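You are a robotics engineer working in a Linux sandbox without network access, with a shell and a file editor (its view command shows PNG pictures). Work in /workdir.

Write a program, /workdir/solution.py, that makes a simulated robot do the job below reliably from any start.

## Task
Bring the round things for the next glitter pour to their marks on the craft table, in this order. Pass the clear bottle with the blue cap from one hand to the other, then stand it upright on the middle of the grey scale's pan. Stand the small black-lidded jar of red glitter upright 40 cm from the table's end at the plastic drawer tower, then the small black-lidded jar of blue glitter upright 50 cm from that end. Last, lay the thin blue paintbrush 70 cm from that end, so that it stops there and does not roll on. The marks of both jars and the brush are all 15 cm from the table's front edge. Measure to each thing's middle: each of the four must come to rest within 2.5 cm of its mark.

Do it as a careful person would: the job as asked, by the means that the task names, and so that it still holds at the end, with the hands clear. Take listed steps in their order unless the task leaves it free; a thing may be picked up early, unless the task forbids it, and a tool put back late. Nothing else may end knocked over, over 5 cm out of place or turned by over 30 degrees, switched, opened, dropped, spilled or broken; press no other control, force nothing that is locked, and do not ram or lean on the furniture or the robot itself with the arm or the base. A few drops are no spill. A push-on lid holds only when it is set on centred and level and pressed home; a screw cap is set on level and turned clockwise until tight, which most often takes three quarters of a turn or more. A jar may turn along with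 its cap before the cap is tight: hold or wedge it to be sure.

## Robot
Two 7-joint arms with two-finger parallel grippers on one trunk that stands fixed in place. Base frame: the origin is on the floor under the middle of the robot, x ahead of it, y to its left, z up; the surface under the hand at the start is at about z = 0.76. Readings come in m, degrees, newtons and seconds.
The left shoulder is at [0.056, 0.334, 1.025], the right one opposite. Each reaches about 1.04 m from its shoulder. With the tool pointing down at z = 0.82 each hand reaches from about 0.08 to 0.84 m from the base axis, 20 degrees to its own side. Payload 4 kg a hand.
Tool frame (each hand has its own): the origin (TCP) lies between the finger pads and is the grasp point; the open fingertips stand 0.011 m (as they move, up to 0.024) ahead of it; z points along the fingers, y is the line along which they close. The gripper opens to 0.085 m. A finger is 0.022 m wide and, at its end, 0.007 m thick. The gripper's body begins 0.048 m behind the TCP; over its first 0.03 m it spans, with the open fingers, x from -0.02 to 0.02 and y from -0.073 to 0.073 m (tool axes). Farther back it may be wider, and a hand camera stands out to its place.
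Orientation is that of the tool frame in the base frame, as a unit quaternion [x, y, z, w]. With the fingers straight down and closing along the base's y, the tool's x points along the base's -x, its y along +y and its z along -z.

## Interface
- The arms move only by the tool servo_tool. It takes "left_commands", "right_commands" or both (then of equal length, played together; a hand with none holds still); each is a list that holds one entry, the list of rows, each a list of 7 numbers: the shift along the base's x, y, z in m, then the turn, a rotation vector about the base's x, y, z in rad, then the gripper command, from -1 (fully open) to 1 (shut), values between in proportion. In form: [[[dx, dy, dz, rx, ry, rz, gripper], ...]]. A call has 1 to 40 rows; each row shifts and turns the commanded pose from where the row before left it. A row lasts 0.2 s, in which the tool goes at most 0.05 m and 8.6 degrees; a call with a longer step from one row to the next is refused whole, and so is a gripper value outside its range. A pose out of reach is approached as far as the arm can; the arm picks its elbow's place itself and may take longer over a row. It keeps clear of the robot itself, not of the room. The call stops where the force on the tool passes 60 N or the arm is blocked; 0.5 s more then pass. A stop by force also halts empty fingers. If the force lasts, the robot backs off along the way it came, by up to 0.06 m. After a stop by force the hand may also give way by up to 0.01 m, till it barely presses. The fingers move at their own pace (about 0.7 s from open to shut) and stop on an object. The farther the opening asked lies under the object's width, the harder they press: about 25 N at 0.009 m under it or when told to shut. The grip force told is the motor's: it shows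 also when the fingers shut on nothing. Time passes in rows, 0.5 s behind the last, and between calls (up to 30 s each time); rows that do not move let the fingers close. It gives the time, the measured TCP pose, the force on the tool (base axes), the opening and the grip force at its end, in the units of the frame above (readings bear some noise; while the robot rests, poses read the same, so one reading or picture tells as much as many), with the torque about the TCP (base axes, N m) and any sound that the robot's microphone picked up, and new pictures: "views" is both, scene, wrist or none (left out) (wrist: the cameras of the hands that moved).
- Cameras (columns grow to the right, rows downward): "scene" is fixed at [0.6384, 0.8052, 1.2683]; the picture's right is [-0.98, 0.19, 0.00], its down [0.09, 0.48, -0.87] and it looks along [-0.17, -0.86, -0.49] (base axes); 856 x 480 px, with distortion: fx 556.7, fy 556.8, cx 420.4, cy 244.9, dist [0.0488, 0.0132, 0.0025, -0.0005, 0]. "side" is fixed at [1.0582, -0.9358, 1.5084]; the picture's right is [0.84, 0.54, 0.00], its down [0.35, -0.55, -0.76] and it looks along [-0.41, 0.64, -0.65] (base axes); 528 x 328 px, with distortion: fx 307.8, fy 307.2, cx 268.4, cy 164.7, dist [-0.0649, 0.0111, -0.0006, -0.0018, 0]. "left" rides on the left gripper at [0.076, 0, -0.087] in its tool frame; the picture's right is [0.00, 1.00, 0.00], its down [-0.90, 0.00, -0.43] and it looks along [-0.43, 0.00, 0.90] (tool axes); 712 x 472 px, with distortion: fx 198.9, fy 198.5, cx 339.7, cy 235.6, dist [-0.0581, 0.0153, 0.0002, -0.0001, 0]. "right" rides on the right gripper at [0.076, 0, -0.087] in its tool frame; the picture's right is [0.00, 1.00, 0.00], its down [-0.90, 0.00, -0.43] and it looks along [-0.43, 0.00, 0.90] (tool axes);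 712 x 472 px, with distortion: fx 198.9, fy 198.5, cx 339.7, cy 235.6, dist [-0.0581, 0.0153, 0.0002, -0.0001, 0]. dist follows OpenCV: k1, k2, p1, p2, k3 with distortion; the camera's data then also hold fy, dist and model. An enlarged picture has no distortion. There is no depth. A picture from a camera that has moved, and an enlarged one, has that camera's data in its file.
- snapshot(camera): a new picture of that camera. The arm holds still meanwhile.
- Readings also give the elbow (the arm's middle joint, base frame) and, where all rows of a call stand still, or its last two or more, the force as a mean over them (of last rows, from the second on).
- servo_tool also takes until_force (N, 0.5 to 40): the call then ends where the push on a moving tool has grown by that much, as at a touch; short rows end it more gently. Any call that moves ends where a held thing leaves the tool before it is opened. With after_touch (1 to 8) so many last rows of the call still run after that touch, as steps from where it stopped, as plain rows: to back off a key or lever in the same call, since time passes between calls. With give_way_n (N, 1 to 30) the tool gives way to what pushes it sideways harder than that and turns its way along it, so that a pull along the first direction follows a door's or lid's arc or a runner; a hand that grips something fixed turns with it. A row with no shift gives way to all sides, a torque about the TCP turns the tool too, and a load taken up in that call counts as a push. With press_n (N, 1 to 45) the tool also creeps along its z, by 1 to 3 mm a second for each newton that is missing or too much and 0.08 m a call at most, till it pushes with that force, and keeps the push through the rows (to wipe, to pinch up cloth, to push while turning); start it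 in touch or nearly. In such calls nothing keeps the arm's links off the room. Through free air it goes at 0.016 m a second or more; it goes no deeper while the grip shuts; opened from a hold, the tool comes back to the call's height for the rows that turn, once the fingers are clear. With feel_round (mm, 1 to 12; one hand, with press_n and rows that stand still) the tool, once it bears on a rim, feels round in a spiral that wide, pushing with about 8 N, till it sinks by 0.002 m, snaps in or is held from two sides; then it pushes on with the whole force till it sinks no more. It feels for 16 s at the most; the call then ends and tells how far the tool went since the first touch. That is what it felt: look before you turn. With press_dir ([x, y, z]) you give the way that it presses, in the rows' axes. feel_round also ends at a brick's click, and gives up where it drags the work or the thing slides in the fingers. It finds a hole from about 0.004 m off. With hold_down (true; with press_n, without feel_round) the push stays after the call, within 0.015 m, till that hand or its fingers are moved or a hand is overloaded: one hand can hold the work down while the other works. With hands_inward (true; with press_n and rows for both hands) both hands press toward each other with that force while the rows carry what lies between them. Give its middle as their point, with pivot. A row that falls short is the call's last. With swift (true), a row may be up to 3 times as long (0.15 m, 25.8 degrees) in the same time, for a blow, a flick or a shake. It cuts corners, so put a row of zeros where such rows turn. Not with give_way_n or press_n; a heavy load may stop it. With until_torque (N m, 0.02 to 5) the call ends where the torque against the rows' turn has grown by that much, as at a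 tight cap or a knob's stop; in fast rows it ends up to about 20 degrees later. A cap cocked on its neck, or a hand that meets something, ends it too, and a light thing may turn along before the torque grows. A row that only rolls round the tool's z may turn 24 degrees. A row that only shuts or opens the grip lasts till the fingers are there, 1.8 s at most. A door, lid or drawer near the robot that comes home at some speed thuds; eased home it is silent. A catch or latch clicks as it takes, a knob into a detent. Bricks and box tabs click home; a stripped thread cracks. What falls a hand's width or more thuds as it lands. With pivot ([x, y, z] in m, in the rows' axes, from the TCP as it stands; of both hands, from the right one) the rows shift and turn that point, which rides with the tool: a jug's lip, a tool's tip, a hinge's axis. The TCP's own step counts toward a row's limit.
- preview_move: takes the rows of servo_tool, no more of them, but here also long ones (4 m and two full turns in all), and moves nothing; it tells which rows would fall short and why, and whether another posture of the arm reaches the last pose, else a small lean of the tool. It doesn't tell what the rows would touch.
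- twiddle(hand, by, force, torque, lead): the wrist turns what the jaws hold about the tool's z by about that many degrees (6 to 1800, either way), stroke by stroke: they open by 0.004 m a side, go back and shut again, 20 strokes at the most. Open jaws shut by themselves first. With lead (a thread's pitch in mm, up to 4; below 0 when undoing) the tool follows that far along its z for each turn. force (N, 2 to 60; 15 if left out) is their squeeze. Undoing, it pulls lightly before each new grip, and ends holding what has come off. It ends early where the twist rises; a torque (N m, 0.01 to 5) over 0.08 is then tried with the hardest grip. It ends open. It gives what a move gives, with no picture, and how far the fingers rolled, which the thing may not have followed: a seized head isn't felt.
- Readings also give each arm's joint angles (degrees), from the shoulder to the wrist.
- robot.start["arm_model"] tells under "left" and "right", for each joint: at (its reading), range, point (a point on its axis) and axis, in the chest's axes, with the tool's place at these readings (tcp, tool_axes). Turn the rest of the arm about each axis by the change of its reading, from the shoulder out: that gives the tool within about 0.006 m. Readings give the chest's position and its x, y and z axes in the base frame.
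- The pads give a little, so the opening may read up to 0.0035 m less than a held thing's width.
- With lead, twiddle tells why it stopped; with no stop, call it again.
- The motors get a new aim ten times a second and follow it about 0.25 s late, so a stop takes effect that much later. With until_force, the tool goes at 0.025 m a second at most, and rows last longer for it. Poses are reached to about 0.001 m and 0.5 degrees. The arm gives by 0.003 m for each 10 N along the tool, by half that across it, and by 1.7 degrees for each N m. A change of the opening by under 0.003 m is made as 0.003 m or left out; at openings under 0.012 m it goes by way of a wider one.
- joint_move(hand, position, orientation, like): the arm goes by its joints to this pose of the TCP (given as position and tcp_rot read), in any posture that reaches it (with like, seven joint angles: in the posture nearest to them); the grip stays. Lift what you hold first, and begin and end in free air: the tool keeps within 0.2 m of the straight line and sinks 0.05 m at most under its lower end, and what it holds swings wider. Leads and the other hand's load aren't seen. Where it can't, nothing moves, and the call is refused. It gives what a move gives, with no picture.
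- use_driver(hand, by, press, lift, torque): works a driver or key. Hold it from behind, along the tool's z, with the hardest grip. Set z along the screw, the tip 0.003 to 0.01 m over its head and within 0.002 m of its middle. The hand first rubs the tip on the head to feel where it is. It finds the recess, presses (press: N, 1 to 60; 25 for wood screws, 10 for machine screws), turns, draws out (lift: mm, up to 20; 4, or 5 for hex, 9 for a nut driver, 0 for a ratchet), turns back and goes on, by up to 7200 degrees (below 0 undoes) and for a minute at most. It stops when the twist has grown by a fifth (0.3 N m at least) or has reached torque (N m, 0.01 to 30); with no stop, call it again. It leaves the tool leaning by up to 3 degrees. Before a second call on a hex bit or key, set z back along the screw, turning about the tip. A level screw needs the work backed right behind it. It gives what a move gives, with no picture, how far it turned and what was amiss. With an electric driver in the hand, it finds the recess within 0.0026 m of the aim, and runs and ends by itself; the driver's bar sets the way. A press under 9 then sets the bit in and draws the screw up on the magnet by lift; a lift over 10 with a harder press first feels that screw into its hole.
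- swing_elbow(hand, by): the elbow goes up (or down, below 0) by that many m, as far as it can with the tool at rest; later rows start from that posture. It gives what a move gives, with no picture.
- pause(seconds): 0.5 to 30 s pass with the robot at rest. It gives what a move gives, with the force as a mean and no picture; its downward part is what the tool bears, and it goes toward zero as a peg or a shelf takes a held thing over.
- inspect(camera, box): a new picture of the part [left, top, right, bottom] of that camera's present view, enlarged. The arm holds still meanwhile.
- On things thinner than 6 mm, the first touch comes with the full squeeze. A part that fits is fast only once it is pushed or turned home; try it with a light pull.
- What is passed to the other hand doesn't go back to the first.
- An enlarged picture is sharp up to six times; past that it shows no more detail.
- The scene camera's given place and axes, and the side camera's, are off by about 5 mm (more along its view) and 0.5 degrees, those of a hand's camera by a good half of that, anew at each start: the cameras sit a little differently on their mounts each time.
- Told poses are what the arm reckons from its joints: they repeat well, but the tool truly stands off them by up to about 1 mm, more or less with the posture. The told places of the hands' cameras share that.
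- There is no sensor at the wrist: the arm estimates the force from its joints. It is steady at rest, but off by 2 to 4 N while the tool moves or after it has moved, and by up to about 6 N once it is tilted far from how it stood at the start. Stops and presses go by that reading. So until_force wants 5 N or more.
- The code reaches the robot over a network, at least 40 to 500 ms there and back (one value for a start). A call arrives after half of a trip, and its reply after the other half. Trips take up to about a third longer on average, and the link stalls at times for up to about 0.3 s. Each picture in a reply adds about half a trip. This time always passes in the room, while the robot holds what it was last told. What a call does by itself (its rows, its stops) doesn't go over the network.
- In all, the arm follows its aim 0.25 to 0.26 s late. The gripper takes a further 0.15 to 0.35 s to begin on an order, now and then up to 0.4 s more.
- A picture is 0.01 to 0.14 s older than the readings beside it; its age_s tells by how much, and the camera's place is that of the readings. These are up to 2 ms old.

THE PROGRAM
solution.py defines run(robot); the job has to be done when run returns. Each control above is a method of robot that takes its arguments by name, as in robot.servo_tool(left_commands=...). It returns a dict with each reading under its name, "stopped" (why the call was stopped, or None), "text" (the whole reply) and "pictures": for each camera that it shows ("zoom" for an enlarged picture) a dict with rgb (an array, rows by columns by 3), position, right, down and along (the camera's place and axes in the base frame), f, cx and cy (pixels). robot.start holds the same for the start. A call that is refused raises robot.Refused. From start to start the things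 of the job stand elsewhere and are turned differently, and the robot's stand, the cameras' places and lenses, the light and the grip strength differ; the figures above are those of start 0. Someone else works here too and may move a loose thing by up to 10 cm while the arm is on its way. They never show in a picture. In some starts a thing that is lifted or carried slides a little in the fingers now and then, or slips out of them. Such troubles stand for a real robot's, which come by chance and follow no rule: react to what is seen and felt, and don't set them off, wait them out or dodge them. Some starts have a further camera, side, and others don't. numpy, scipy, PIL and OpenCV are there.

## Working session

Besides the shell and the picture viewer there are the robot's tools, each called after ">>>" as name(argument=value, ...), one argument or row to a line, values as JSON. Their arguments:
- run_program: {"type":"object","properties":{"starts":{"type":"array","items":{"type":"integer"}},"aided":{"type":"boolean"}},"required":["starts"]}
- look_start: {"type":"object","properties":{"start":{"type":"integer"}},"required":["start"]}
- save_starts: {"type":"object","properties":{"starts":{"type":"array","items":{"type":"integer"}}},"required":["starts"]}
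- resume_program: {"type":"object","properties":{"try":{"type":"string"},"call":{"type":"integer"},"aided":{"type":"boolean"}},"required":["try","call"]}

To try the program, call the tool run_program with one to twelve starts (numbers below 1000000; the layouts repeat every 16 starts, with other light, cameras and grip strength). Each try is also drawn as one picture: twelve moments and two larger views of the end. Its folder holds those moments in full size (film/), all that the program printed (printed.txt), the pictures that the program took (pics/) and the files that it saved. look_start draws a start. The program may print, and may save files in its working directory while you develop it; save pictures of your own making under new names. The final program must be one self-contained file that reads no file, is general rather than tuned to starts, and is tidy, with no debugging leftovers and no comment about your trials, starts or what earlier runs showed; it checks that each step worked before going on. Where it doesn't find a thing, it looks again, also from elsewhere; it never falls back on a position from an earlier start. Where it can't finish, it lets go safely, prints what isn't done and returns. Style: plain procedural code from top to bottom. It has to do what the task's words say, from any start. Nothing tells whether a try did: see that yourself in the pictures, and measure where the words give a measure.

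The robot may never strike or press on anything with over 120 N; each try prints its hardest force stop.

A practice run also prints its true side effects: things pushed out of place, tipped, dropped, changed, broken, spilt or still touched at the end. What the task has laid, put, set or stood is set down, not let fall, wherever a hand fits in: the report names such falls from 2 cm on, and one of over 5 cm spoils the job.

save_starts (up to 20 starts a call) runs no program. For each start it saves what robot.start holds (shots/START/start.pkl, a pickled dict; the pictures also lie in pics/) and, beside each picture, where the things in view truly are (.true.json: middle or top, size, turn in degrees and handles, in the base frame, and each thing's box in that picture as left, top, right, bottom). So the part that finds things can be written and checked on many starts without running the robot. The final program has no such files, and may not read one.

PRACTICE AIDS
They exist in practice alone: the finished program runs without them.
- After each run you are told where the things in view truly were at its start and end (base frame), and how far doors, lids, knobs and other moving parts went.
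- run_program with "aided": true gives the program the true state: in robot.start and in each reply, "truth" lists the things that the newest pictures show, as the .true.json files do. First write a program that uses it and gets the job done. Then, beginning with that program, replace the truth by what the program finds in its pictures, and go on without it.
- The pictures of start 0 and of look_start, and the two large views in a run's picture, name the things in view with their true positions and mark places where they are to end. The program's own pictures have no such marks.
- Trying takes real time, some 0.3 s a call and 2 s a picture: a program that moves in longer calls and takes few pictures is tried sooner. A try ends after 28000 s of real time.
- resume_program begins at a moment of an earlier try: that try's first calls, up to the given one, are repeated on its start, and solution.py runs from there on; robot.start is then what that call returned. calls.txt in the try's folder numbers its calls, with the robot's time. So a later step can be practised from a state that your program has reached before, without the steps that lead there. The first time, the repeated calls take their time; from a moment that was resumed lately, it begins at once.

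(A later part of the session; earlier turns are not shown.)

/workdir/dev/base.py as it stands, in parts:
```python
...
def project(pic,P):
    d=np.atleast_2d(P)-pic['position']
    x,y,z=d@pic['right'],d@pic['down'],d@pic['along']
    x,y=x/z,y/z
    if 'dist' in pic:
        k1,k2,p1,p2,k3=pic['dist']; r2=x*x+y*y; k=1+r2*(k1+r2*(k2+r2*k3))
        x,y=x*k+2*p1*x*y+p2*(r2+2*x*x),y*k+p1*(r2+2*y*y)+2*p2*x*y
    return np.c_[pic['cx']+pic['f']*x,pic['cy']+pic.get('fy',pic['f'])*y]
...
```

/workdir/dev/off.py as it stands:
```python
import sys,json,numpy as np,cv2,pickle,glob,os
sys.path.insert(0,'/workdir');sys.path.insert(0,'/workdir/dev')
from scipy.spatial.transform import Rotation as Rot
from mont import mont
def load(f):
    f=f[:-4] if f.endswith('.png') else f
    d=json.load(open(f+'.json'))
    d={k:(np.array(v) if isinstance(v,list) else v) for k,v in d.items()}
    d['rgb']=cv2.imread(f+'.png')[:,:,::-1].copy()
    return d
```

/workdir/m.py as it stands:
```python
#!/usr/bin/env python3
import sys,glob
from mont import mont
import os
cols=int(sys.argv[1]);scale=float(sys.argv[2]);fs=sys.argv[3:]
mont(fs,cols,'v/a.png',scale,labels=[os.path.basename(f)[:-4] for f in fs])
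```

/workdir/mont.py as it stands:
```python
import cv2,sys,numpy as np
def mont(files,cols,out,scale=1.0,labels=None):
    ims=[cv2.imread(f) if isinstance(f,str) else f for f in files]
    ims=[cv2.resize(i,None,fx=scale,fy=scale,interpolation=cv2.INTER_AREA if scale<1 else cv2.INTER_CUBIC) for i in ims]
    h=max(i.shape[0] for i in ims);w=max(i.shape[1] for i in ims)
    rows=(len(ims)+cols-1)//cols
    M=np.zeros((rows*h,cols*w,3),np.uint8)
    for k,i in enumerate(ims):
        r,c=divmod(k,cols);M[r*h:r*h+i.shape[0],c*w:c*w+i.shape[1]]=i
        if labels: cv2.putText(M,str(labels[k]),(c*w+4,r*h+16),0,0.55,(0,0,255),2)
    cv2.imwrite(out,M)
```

```bash
cd /workdir; cat > dev/slides.py <<'E'
import sys,re,numpy as np
for f in sys.argv[1:]:
    last=None
    for l in open(f):
        m=re.search(r'^(\S+) (left|right).*REL (.*?) \[(.*?)\] tilt (\d+)',l)
        if not m: continue
        v=np.array(m[4].split(),float);k=(m[2],m[3]);t=int(m[5])
        w=re.search(r' w (\S+)',l)
        if last and last[0]==k and w and float(w[1])>0.003 and (np.abs(v-last[1]).max()>=2.5 or abs(t-last[2])>=2) and np.abs(v).max()<100 and not (k==('left','resin bottle') and float(w[1])>0.08): print(f[5:-8],m[1],k,last[1],v,last[2],t,w[1])
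        if 'left the tool' in l or 'out of reach' in l or 'sound' in l: print(f[5:-8],l[:30],l[l.find('REL'):][:260].strip())
        last=(k,v,t)
E
python3 dev/slides.py runs/006_*/log.txt | grep -v "right', 'resin bottle') .* 0.06$"; grep -E " left .*-75 20| left .* 0 20 | left .*-55 20" runs/006_start7/log.txt runs/006_start9/log.txt| cut -c10-110; ls runs/006_start9/pics/*.png | xargs -n1 basename | tr '\n' ' '; P=runs/006_start9/pics; python3 m.py 3 0.8 $(ls $P/0*_{left,right}.png | sort | sed -n 3,14p)
```

```text
006_start7 95.0 ('left', 'red glitter jar') [-4.  1. 10.] [-4.  1. 14.] 0 1 0.0387
006_start7 125.9 ('left', 'blue glitter jar') [-3.  0. 10.] [-2.  1. 11.] 0 3 0.0387
006_start7 145.6 right [ 0.467 -0.199  0. REL art brush [-3 -4 47] tilt 36 yaw -90.0 stopped in row 3 (right hand): the held thing left the tool; the commanded pose is now the measured one ['stopped in row 3 (right hand): the held thing left the tool; the commanded pose is now the measured one']
start7/log.txt:23.2 left JOINT [0.47 0.25 1.08] -75 20 err 1 [-30  55 -28 125  65 -45  10] [-26.8, 23
start7/log.txt:41.6 left [0.408 0.158 0.928] -75 20 err 1 1 j [-21  40   2 136  98 -72  -4] F [1.2, -
start7/log.txt:43.1 left [0.416 0.129 0.848] -75 20 err 1 0 j [-17  55  -1 135  87 -69  10] F [0.8, -
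start7/log.txt:45.2 left [0.439 0.042 0.848] -75 20 err 0 0 j [ -5  56  -8 132  71 -66  10] F [-1.2, 
start7/log.txt:57.4 left [0.51  0.23  0.847] -55 20 err 1 0 j [-24  55   2 130  79 -73   6] F [0.7, 0
start7/log.txt:58.6 left [0.51  0.23  0.846] -55 20 err 0 0 j [-24  55   2 130  79 -73   6] F [0.7, 0
start7/log.txt:64.2 left [0.71  0.27  0.847] 0 20 err 1 0 j [  2  56  -9 121 -11 -68   9] F [-0.3, 2.
start7/log.txt:66.2 left [0.711 0.27  0.818] 0 20 err 17 0 j [  2  58  -9 121 -10 -69   8] F [-0.9, 1
start7/log.txt:69.6 left [0.641 0.27  0.865] 0 20 err 1 0 j [  3  53 -10 134 -11 -78   7] F [1.6, 1.3
start9/log.txt:20.9 left JOINT [0.47 0.25 1.08] -75 20 err 0 [-30  55 -28 125  65 -45  10] [-27.0, 23
start9/log.txt:36.0 left [0.507 0.109 0.927] -75 20 err 1 0 j [-11  43  -2 120  91 -68 -18] F [2.3, 0
start9/log.txt:37.2 left [0.515 0.08  0.847] -75 20 err 1 0 j [ -8  56  -5 118  83 -66  -6] F [3.0, 0
start9/log.txt:38.9 left [ 0.538 -0.007  0.847] -75 20 err 2 0 j [  2  56  -8 114  72 -60  -9] F [3.0
start9/log.txt:49.4 left [0.61  0.18  0.846] -55 20 err 1 0 j [-14  56  -2 115  72 -66  -9] F [2.1, -
start9/log.txt:50.3 left [0.611 0.181 0.846] -55 20 err 1 0 j [-14  56  -2 116  71 -66  -8] F [2.3, 0
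start9/log.txt:55.4 left [0.81  0.22  0.846] 0 20 err 1 0 j [ 13  58   0 100 -16 -50   6] F [-1.3, 1.
start9/log.txt:57.3 left [0.81  0.219 0.817] 0 20 err 16 0 j [ 14  60   0 100 -17 -50   6] F [-1.7, 2
start9/log.txt:60.9 left [0.739 0.219 0.862] 0 20 err 1 0 j [ 16  54   0 114 -18 -58   4] F [-0.4, 2.
000_left.png 000_right.png 000_scene.png 000_side.png 001_right.png 002_left.png 003_left.png 005_left.png 008_right.png 009_right.png 010_right.png 013_right.png 020_left.png 021_left.png 021_scene.png 026_right.png 029_left.png 039_left.png 043_left.png 044_left.png 045_left.png 046_left.png 058_left.png 059_left.png 060_left.png 062_left.png 063_left.png 074_left.png 077_right.png 078_right.png 080_right.png 081_right.png 083_right.png 085_right.png 095_right.png 
```

View /workdir/v/a.png

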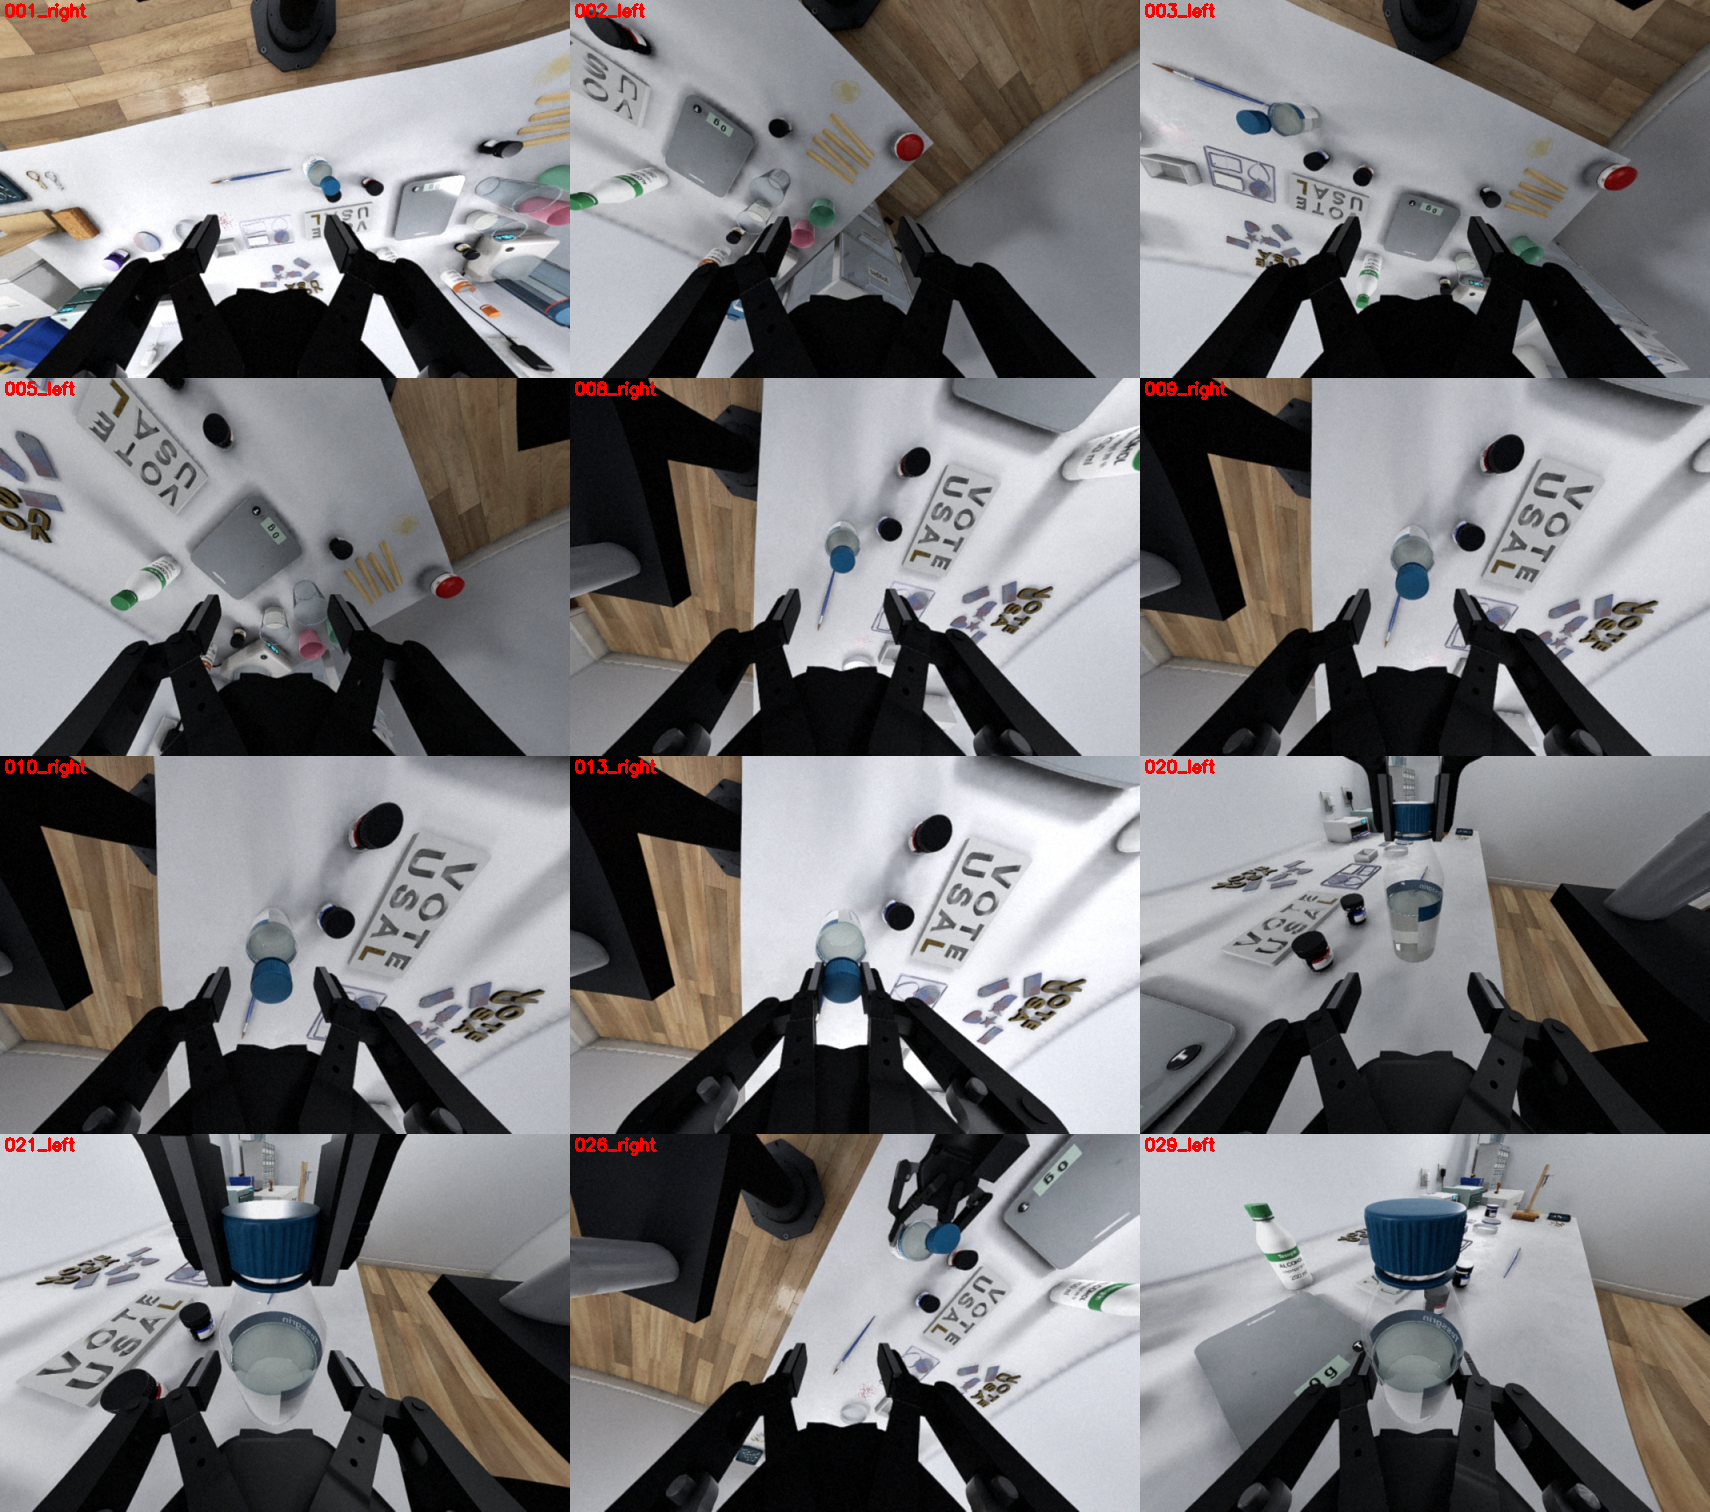

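```bash
cd /workdir; cat >> dev/off.py <<'E'
def dataset(pattern):
    for d in sorted(glob.glob(pattern)):
        if not os.path.exists(d+'/truths.pkl'): continue
        tr=pickle.load(open(d+'/truths.pkl','rb'))
        fs=sorted(glob.glob(d+'/pics/*_left.png')+glob.glob(d+'/pics/*_right.png'))[2:]
        k=0
        for f,(t,cams,T) in zip(fs,tr):
            p=load(f); p['name']=f; p['k']=k; k+=1
            yield p,T
E
cat > t.py <<'E'
from dev.off import *
from dev.base import project
def samp(p,P):
    u=project(p,P); return np.median([p['rgb'][int(round(v)),int(round(x))] for x,v in u if 0<=x<711 and 0<=v<471],0)
crops=[]
for p,T in dataset('runs/00[56]_*'):
    fs=T['table front strip']['top']
    if p['k']==0: print(p['name'][5:16],end=' ')
    if p['k']==5:
        w=samp(p,[[fs[0]+dx,T['resin bottle']['centre'][1]+dy,.76] for dx in(-.08,0,.08) for dy in (0.05,.1,.15)]); 
        b=T['resin bottle']['centre'];print('white',w,'cap',np.round(samp(p,[[b[0],b[1],.911]])/w,2),end=' ')
    if p['k']==2:
        w=samp(p,[[fs[0]+dx,dy,.76] for dx in(-.08,0,.08) for dy in (0.05,.1,.15,.25)]); 
        b=T['red glitter jar']['centre'];print('lid',np.round(samp(p,[[b[0],b[1],.811]])/w,2),end=' ')
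        print('wood',np.round(samp(p,[[fs[0]-.16,y,.76] for y in (.25,.3,.35,.4)])/w,2),end=' ')
        b=T['kitchen scale pan']['top'];print('pan',np.round(samp(p,[b])/w,2),'disp',np.round(samp(p,[[b[0]-.1+dx,b[1]+.027,.779] for dx in (-.005,0,.005)])/w,2))
    if p['k'] in (5,14):
        n='resin bottle' if p['k']==5 else 'red glitter jar'
        u=project(p,np.array(T[n]['centre'])+[0,0,0.04 if p['k']==5 else 0])[0].astype(int)
        crops.append(cv2.resize(p['rgb'][max(0,u[1]-50):u[1]+50,u[0]-50:u[0]+50,::-1],None,fx=2,fy=2,interpolation=cv2.INTER_NEAREST))
    last=p
    if p['name'].endswith('right.png') and p['k']>20 and abs(p['position'][2]-0.907)<0.004:
        crops.append(cv2.resize(p['rgb'][0:400,240:440,::-1],None,fx=.5,fy=.5))
print()
mont(crops,8,'v/a.png')
P='runs/006_start9/pics/'
mont([P+f+'.png' for f in '039_left 043_left 044_left 045_left 046_left 058_left 077_right 078_right 085_right'.split()],3,'v/b.png',0.8)
E
python3 t.py
```

```text
005_start3/ lid [0.07 0.07 0.06] wood [0.67 0.53 0.37] pan [0.72 0.74 0.73] disp [0.19 0.21 0.17]
white [216. 209. 201.] cap [0.14 0.35 0.47] 006_start10 lid [0.09 0.08 0.09] wood [0.79 0.69 0.56] pan [0.75 0.78 0.77] disp [0.65 0.67 0.66]
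white [203. 206. 212.] cap [0.15 0.41 0.58] 006_start11 lid [0.09 0.09 0.09] wood [0.67 0.56 0.44] pan [0.77 0.79 0.79] disp [0.76 0.81 0.77]
white [209. 200. 195.] cap [0.14 0.39 0.55] 006_start13 lid [0.09 0.08 0.1 ] wood [0.69 0.59 0.46] pan [0.76 0.8  0.81] disp [0.84 0.91 0.87]
white [218. 210. 204.] cap [0.19 0.46 0.64] 006_start15 lid [0.07 0.07 0.07] wood [0.82 0.68 0.55] pan [0.78 0.81 0.78] disp [0.13 0.15 0.14]
white [184. 186. 186.] cap [0.12 0.33 0.48] 006_start7/ lid [0.1  0.09 0.1 ] wood [0.77 0.63 0.48] pan [0.73 0.74 0.74] disp [0.86 0.91 0.86]
white [178. 171. 166.] cap [0.15 0.37 0.52] 006_start8/ lid [0.08 0.08 0.08] wood [0.65 0.53 0.41] pan [0.76 0.77 0.77] disp [0.87 0.93 0.87]
white [207. 208. 207.] cap [0.13 0.33 0.45] 006_start9/ lid [0.07 0.06 0.09] wood [0.51 0.41 0.33] pan [0.7  0.71 0.74] disp [0.82 0.91 0.84]
white [184. 184. 192.] cap [0.13 0.35 0.49] 
```

View /workdir/v/b.png

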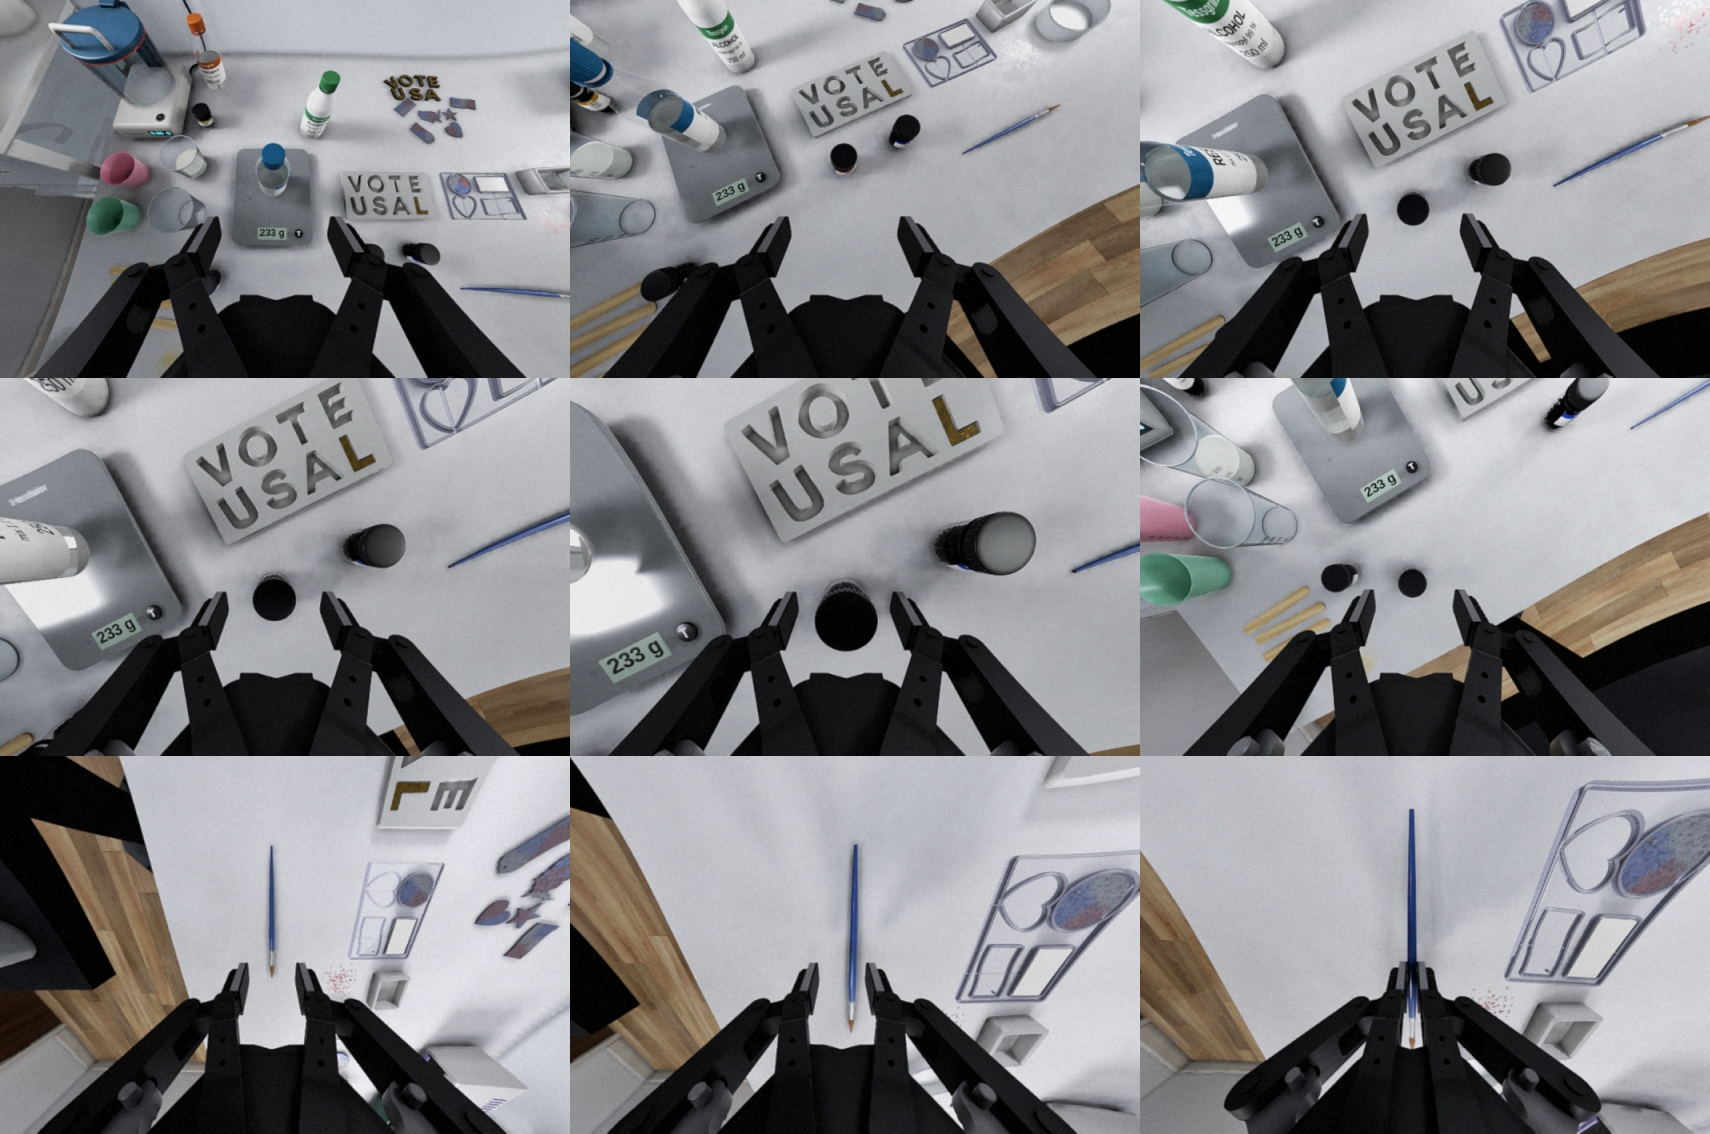

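```bash
cd /workdir && ls . dev runs && cat dev/aided2.py
```

```text
.:
dev
m.py
mont.py
pics
runs
shots
solution.py
start0
summ.py
t.py
v

dev:
aided2.py
base.py
kin.py
off.py
slides.py

runs:
002_start0
003_start0
004_start1
004_start2
004_start3
004_start4
004_start5
004_start6
005_start3
006_start10
006_start11
006_start12
006_start13
006_start14
006_start15
006_start7
006_start8
006_start9
import numpy as np, cv2, pickle
from scipy.spatial.transform import Rotation as Rot
S={};T={}
LOG=open('log.txt','w')
def log(*a): print(*a,file=LOG,flush=True)
SH={'left':np.array([0.056,0.334,1.025]),'right':np.array([0.056,-0.334,1.025])}
def pose(h):
    r=S['r']; return np.array(r[h+'_position']), Rot.from_quat(r[h+'_tcp_rot'])
def tool(az,dip):
    az,dip=np.radians([az,dip])
    z=np.array([np.cos(az)*np.cos(dip),np.sin(az)*np.cos(dip),-np.sin(dip)])
    y=np.array([np.sin(az),-np.cos(az),0.0])
    return Rot.from_matrix(np.c_[np.cross(y,z),y,z])
def U(az): return np.array([np.cos(np.radians(az)),np.sin(np.radians(az)),0])
def G(w): return float(1-2*w/0.085)
def upd(r):
    for t in r.get('truth',[]):
        if t['name']!='lid':
            o=T.get(t['name'])
            if o and 'centre' in t and t['name']!=S.get('held') and 'stick' not in t['name'] and np.linalg.norm(np.subtract(o['centre'],t['centre']))>0.004:
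                log('MOVED',t['name'],o['centre'],t['centre'],o.get('yaw'),t.get('yaw'),t.get('tilt'))
            T[t['name']]=t
def rel(h):
    r=S['r']; name=S.get('held')
    if not name: return ''
    t=T[name];p,R=pose(h)
    return 'REL %s %s tilt %s yaw %s'%(name,np.round(R.inv().apply(np.array(t['centre'])-p)*1000).astype(int),t['tilt'],t['yaw'])
def go(robot,h,p,az=None,dip=None,g=None,step=0.04,turn=8,**kw):
    a0,d0=S[h]; az=a0 if az is None else az; dip=d0 if dip is None else dip
    if g is not None: S['g'+h]=g
    p0,R0=pose(h); p=np.array(p,float)
    n=max(1,int(np.ceil(max(np.linalg.norm(p-p0)/step,np.hypot(az-a0,dip-d0)/turn))))
    rows=[]
    for k in range(1,n+1):
        R=tool(a0+(az-a0)*k/n,d0+(dip-d0)*k/n); rows.append([float(v) for v in (*((p-p0)/n),*(R*R0.inv()).as_rotvec(),S['g'+h])]); R0=R
    for i in range(0,len(rows),40):
        S['r']=robot.servo_tool(**{h+'_commands':[rows[i:i+40]]},**kw)
    S[h]=(az,dip); r=S['r']; upd(r)
    q,Q=pose(h)
    extra=[l for l in r['text'].split('\n') if not l.startswith(('left_','right_','clock','chest','left joints','right joints'))]
    log(r['clock'],h,np.round(p,3),round(az),round(dip),'err',round(np.linalg.norm(q-p)*1000),round(np.degrees((Q*R0.inv()).magnitude())),'j',np.round(r[h+'_joint angles']).astype(int),'F',r[h+'_ft_force'],'w',r[h+'_width'],rel(h),(r['stopped'] or '')[:150],str(extra)[:200] if extra else '')
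    if 'views' in kw and r.get('truth'):
        S.setdefault('truths',[]).append((r['clock'],{c:p['position'] for c,p in r['pictures'].items()},dict(T)))
    return r
def grip(robot,h,g):
    S['g'+h]=g
    S['r']=robot.servo_tool(**{h+'_commands':[[[0,0,0,0,0,0,g]]]}); upd(S['r'])
    log(S['r']['clock'],h,'grip',S['r'][h+'_width'],S['r'][h+'_finger_force'],rel(h))
def carry(robot,h,p,az=None,n=3):
    p0,_=pose(h); a0=S[h][0]; az=a0 if az is None else az
    for k in range(1,n+1):
        go(robot,h,p0+(np.array(p)-p0)*k/n,a0+(az-a0)*k/n,step=0.025,turn=5)
def azim(h,p): return float(np.degrees(np.arctan2(p[1]-SH[h][1],p[0]-SH[h][0])))
def posture(robot,h,p,az,dip):
    sg=-1 if h=='left' else 1; a=azim(h,p)
    like=[sg*a-20,40,-30,90,20,70,sg*(az-a)-15] if dip>35 else [-30,55,-28,125,65,-45,10]
    try: S['r']=robot.joint_move(hand=h,position=[float(v) for v in p],orientation=[float(v) for v in tool(az,dip).as_quat()],like=like)
    except robot.Refused as e: log('REFUSED',e); return
    S[h]=(az,dip); r=S['r']
    log(r['clock'],h,'JOINT',np.round(p,3),az,dip,'err',round(np.linalg.norm(pose(h)[0]-p)*1000),np.round(like),r[h+'_joint angles'],r['stopped'])
def C(n): return np.array(T[n]['centre'])
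def approach(robot,h,name,az,dip,zs,g):
    for _ in range(3):
        b=C(name)
        for z in zs:
            a=az(name) if callable(az) else az
            go(robot,h,[b[0],b[1],z],a,dip,g=g,views='wrist',step=0.04 if z==zs[0] else 0.02)
            if np.linalg.norm(C(name)-b)>0.004: break
        else: return
        go(robot,h,[*pose(h)[0][:2],zs[0]])
def run(robot):
    S.update(r=robot.start,gleft=-1,gright=-1,left=(-180,90),right=(180,90)); upd(robot.start)
    fs=T['table front strip']['top']; front=fs[0]-0.13; end=fs[1]+0.9
    go(robot,'right',[front+0.12,-0.22,1.08],170,views='wrist')
    go(robot,'left',[front+0.16,0.48,1.08],-140,views='wrist')
    go(robot,'left',[front+0.17,0.12,1.05],-160,views='wrist')
    pan=np.array(T['kitchen scale pan']['top'])
    go(robot,'left',[pan[0]-0.1,pan[1],1.03],-130,90,views='wrist')
    posture(robot,'left',[0.47,0.25,1.08],-75,20)
    B='resin bottle'
    approach(robot,'right',B,105,90,[1.0,0.945,0.912],G(0.07))
    S['held']=B
    grip(robot,'right',1); b=pose('right')[0]
    go(robot,'right',[b[0],b[1],0.945],step=0.012,views='wrist')
    hx,hy=front+0.13,end-0.66
    carry(robot,'right',[hx,b[1],0.945],n=1)
    carry(robot,'right',[hx,hy,0.945])
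    az=-75; u=U(az)
    g=C(B)+[0,0,-0.074+0.055]-0.003*u
    go(robot,'left',g-0.12*u+[0,0,0.08],az,20)
    go(robot,'left',g-0.09*u,views='wrist')
    go(robot,'left',g,step=0.02,views='both')
    grip(robot,'left',1)
    if S['r']['left_width']<0.05: log('FAIL handover'); pickle.dump(S['truths'],open('truths.pkl','wb')); return
    grip(robot,'right',G(0.06))
    go(robot,'right',pose('right')[0]+[0,0,0.06],step=0.02)
    go(robot,'right',[0.48,-0.15,1.05],120,views='wrist')
    z=pose('left')[0][2]
    carry(robot,'left',[front+0.2,pan[1]-0.04,z],-55,n=2)
    go(robot,'left',pose('left')[0],views='wrist')
    carry(robot,'left',[pan[0]-0.003,pan[1],z],0)
    go(robot,'left',pose('left')[0]-[0,0,0.03],step=0.005,until_force=6)
    grip(robot,'left',-1); S['held']=None
    go(robot,'left',pose('left')[0]+[-0.07,0,0.03],step=0.02)
    go(robot,'left',[pan[0]-0.1,pan[1],1.0],0,50,views='wrist')
    go(robot,'left',[0.52,0.2,1.08],0,50)
    posture(robot,'left',[0.55,0.15,1.08],-20,70)
    for name,d in(('red glitter jar',0.4),('blue glitter jar',0.5)):
        j=C(name); a=azim('left',j)
        go(robot,'left',j-0.1*U(a)+[0,0,0.13],a,55,g=-1,views='wrist')
        approach(robot,'left',name,a,70,[0.89,0.84,0.795],G(0.075))
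        S['held']=name; grip(robot,'left',1); j=pose('left')[0]
        go(robot,'left',[j[0],j[1],0.825],step=0.012)
        carry(robot,'left',[front+0.15,j[1]+0.04,0.825],n=1)
        carry(robot,'left',[front+0.15,end-d,0.825],az=-30)
        go(robot,'left',pose('left')[0]-[0,0,0.04],step=0.005,until_force=6)
        grip(robot,'left',G(0.065)); S['held']=None
        go(robot,'left',pose('left')[0]+[0,0,0.12],views='wrist')
    go(robot,'left',[0.45,0.35,1.05],-20,80,g=-1)
    name='art brush'
    approach(robot,'right',name,lambda n:T[n]['yaw']+180,90,[0.93,0.82,0.786],G(0.04))
    S['held']=name; grip(robot,'right',1); j=pose('right')[0]
    go(robot,'right',[j[0],j[1],0.812],step=0.012,views='wrist')
    carry(robot,'right',[front+0.15,end-0.7,0.812],90,n=4)
    go(robot,'right',pose('right')[0]-[0,0,0.035],step=0.004,until_force=6)
    grip(robot,'right',G(0.02)); S['held']=None
    go(robot,'right',pose('right')[0]+[0,0,0.15],g=G(0.02))
    go(robot,'right',pose('right')[0]+[0,0,0.03],g=-1,views='wrist')
    pickle.dump(S['truths'],open('truths.pkl','wb'))
```

```bash
cd /workdir && cat dev/base.py dev/off.py dev/kin.py mont.py m.py; ls runs/006_start7 runs/006_start7/pics | head -80
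```

```text
import numpy as np, cv2, pickle
from scipy.spatial.transform import Rotation as Rot
S={}
def pose(h):
    r=S['r']; return np.array(r[h+'_position']), Rot.from_quat(r[h+'_tcp_rot'])
def tool(az,dip,cam_up):
    az,dip=np.radians([az,dip])
    z=np.array([np.cos(az)*np.cos(dip),np.sin(az)*np.cos(dip),-np.sin(dip)])
    y=np.array([-np.sin(az),np.cos(az),0.0])*(-1 if cam_up else 1)
    return Rot.from_matrix(np.c_[np.cross(y,z),y,z])
def rows_to(h,p,R,g,step=0.04,turn=8,n=None):
    p0,R0=pose(h); d=np.array(p)-p0; w=(R*R0.inv()).as_rotvec()
    n=n or max(1,int(np.ceil(max(np.linalg.norm(d)/step,np.degrees(np.linalg.norm(w))/turn))))
    return [[*(d/n),*(w/n),g]]*n
def go(robot,h,p,R=None,g=None,step=0.04,turn=8,**kw):
    if R is None: R=pose(h)[1]
    if g is not None: S['g'+h]=g
    rows=rows_to(h,p,R,S['g'+h],step,turn)
    rows=[[float(v) for v in r] for r in rows]
    for i in range(0,len(rows),40):
        S['r']=robot.servo_tool(**{h+'_commands':[rows[i:i+40]]},**kw)
    q,Q=pose(h)
    print(h,'go',np.round(p,3),'err',np.round(np.linalg.norm(q-p),4),np.round(np.degrees((Q*R.inv()).magnitude()),1),S['r']['stopped'],'j',S['r'][h+'_joint angles'],'F',S['r'][h+'_ft_force'],'w',S['r'][h+'_width'],'t',S['r']['clock'])
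    return S['r']
def grip(robot,h,g):
    S['g'+h]=g
    S['r']=robot.servo_tool(**{h+'_commands':[[[0,0,0,0,0,0,g]]]})
    print(h,'grip',g,S['r'][h+'_width'],S['r'][h+'_finger_force'],S['r'][h+'_ft_force'],S['r']['stopped'],'t',S['r']['clock'])
def begin(robot):
    S.update(r=robot.start,gleft=-1,gright=-1)
def project(pic,P):
    d=np.atleast_2d(P)-pic['position']
    x,y,z=d@pic['right'],d@pic['down'],d@pic['along']
    x,y=x/z,y/z
    if 'dist' in pic:
        k1,k2,p1,p2,k3=pic['dist']; r2=x*x+y*y; k=1+r2*(k1+r2*(k2+r2*k3))
        x,y=x*k+2*p1*x*y+p2*(r2+2*x*x),y*k+p1*(r2+2*y*y)+2*p2*x*y
    return np.c_[pic['cx']+pic['f']*x,pic['cy']+pic.get('fy',pic['f'])*y]
def zoom(robot,cam,pic,P,size):
    u,v=project(pic,P)[0]; w=size*pic['f']/((np.array(P)-pic['position'])@pic['along'])/2
    H,W=pic['rgb'].shape[:2]
    box=[int(max(0,u-w)),int(max(0,v-w*.66)),int(min(W,u+w)),int(min(H,v+w*.66))]
    r=robot.inspect(camera=cam,box=box)
    z=r['pictures']['zoom']
    print('zoom',box,{k:(v if k!='rgb' else v.shape) for k,v in z.items()}, list(r))
    return z
import sys,json,numpy as np,cv2,pickle,glob,os
sys.path.insert(0,'/workdir');sys.path.insert(0,'/workdir/dev')
from scipy.spatial.transform import Rotation as Rot
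from mont import mont
def load(f):
    f=f[:-4] if f.endswith('.png') else f
    d=json.load(open(f+'.json'))
    d={k:(np.array(v) if isinstance(v,list) else v) for k,v in d.items()}
    d['rgb']=cv2.imread(f+'.png')[:,:,::-1].copy()
    return d
def dataset(pattern):
    for d in sorted(glob.glob(pattern)):
        if not os.path.exists(d+'/truths.pkl'): continue
        tr=pickle.load(open(d+'/truths.pkl','rb'))
        fs=sorted(glob.glob(d+'/pics/*_left.png')+glob.glob(d+'/pics/*_right.png'))[2:]
        k=0
        for f,(t,cams,T) in zip(fs,tr):
            p=load(f); p['name']=f; p['k']=k; k+=1
            yield p,T
import pickle,numpy as np
from scipy.spatial.transform import Rotation as Rot
from scipy.optimize import least_squares
from dev.base import tool
s=pickle.load(open('/workdir/shots/0/start.pkl','rb')); M=s['arm_model']; C=np.array([0,0,1.0247])
def fk(h,q):
    m=M[h]; R=np.eye(3); t=np.zeros(3); pts=[]
    for a,p,q0,qi in zip(m['axis'],m['point'],m['at'],q):
        p=np.array(p); pts.append(R@p+t+C)
        Q=Rot.from_rotvec(np.array(a)/np.linalg.norm(a)*np.radians(qi-q0)).as_matrix()
        t=t+R@(p-Q@p); R=R@Q
    return R@np.array(m['tcp'])+t+C, R@np.array(m['tool_axes']).T, pts
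def ik(h,p,R,psi,seed):
    sg=1 if h=='left' else -1
    def res(q):
        x,Q,pts=fk(h,q); sh,e,w=pts[1],pts[3],pts[5]
        d=(w-sh)/np.linalg.norm(w-sh); up=np.array([0,0,1.])-d*d[2]; up/=np.linalg.norm(up); side=np.cross(up,d)*sg
        a=np.degrees(np.arctan2((e-sh)@side,(e-sh)@up))
        return np.r_[(x-p)*100,Rot.from_matrix(Q@R.as_matrix().T).as_rotvec()*30,(a-psi)*0.1]
    o=least_squares(res,seed); q=(o.x+180)%360-180
    return q,o.cost,fk(h,q)[2][3]
import cv2,sys,numpy as np
def mont(files,cols,out,scale=1.0,labels=None):
    ims=[cv2.imread(f) if isinstance(f,str) else f for f in files]
    ims=[cv2.resize(i,None,fx=scale,fy=scale,interpolation=cv2.INTER_AREA if scale<1 else cv2.INTER_CUBIC) for i in ims]
    h=max(i.shape[0] for i in ims);w=max(i.shape[1] for i in ims)
    rows=(len(ims)+cols-1)//cols
    M=np.zeros((rows*h,cols*w,3),np.uint8)
    for k,i in enumerate(ims):
        r,c=divmod(k,cols);M[r*h:r*h+i.shape[0],c*w:c*w+i.shape[1]]=i
        if labels: cv2.putText(M,str(labels[k]),(c*w+4,r*h+16),0,0.55,(0,0,255),2)
    cv2.imwrite(out,M)
#!/usr/bin/env python3
import sys,glob
from mont import mont
import os
cols=int(sys.argv[1]);scale=float(sys.argv[2]);fs=sys.argv[3:]
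mont(fs,cols,'v/a.png',scale,labels=[os.path.basename(f)[:-4] for f in fs])
runs/006_start7:
calls.txt
film
film.png
log.txt
pics
printed.txt
solution.py
truths.pkl

runs/006_start7/pics:
000_left.json
000_left.png
000_right.json
000_right.png
000_scene.json
000_scene.png
000_side.json
000_side.png
001_right.json
001_right.png
002_left.json
002_left.png
003_left.json
003_left.png
005_left.json
005_left.png
008_right.json
008_right.png
009_right.json
009_right.png
010_right.json
010_right.png
013_right.json
013_right.png
021_left.json
021_left.png
022_left.json
022_left.png
022_scene.json
022_scene.png
027_right.json
027_right.png
031_left.json
031_left.png
040_left.json
040_left.png
045_left.json
045_left.png
046_left.json
046_left.png
047_left.json
047_left.png
049_left.json
049_left.png
061_left.json
061_left.png
062_left.json
062_left.png
063_left.json
063_left.png
065_left.json
065_left.png
066_left.json
066_left.png
077_left.json
077_left.png
080_right.json
080_right.png
081_right.json
081_right.png
082_right.json
082_right.png
085_right.json
085_right.png
094_right.json
094_right.png
```

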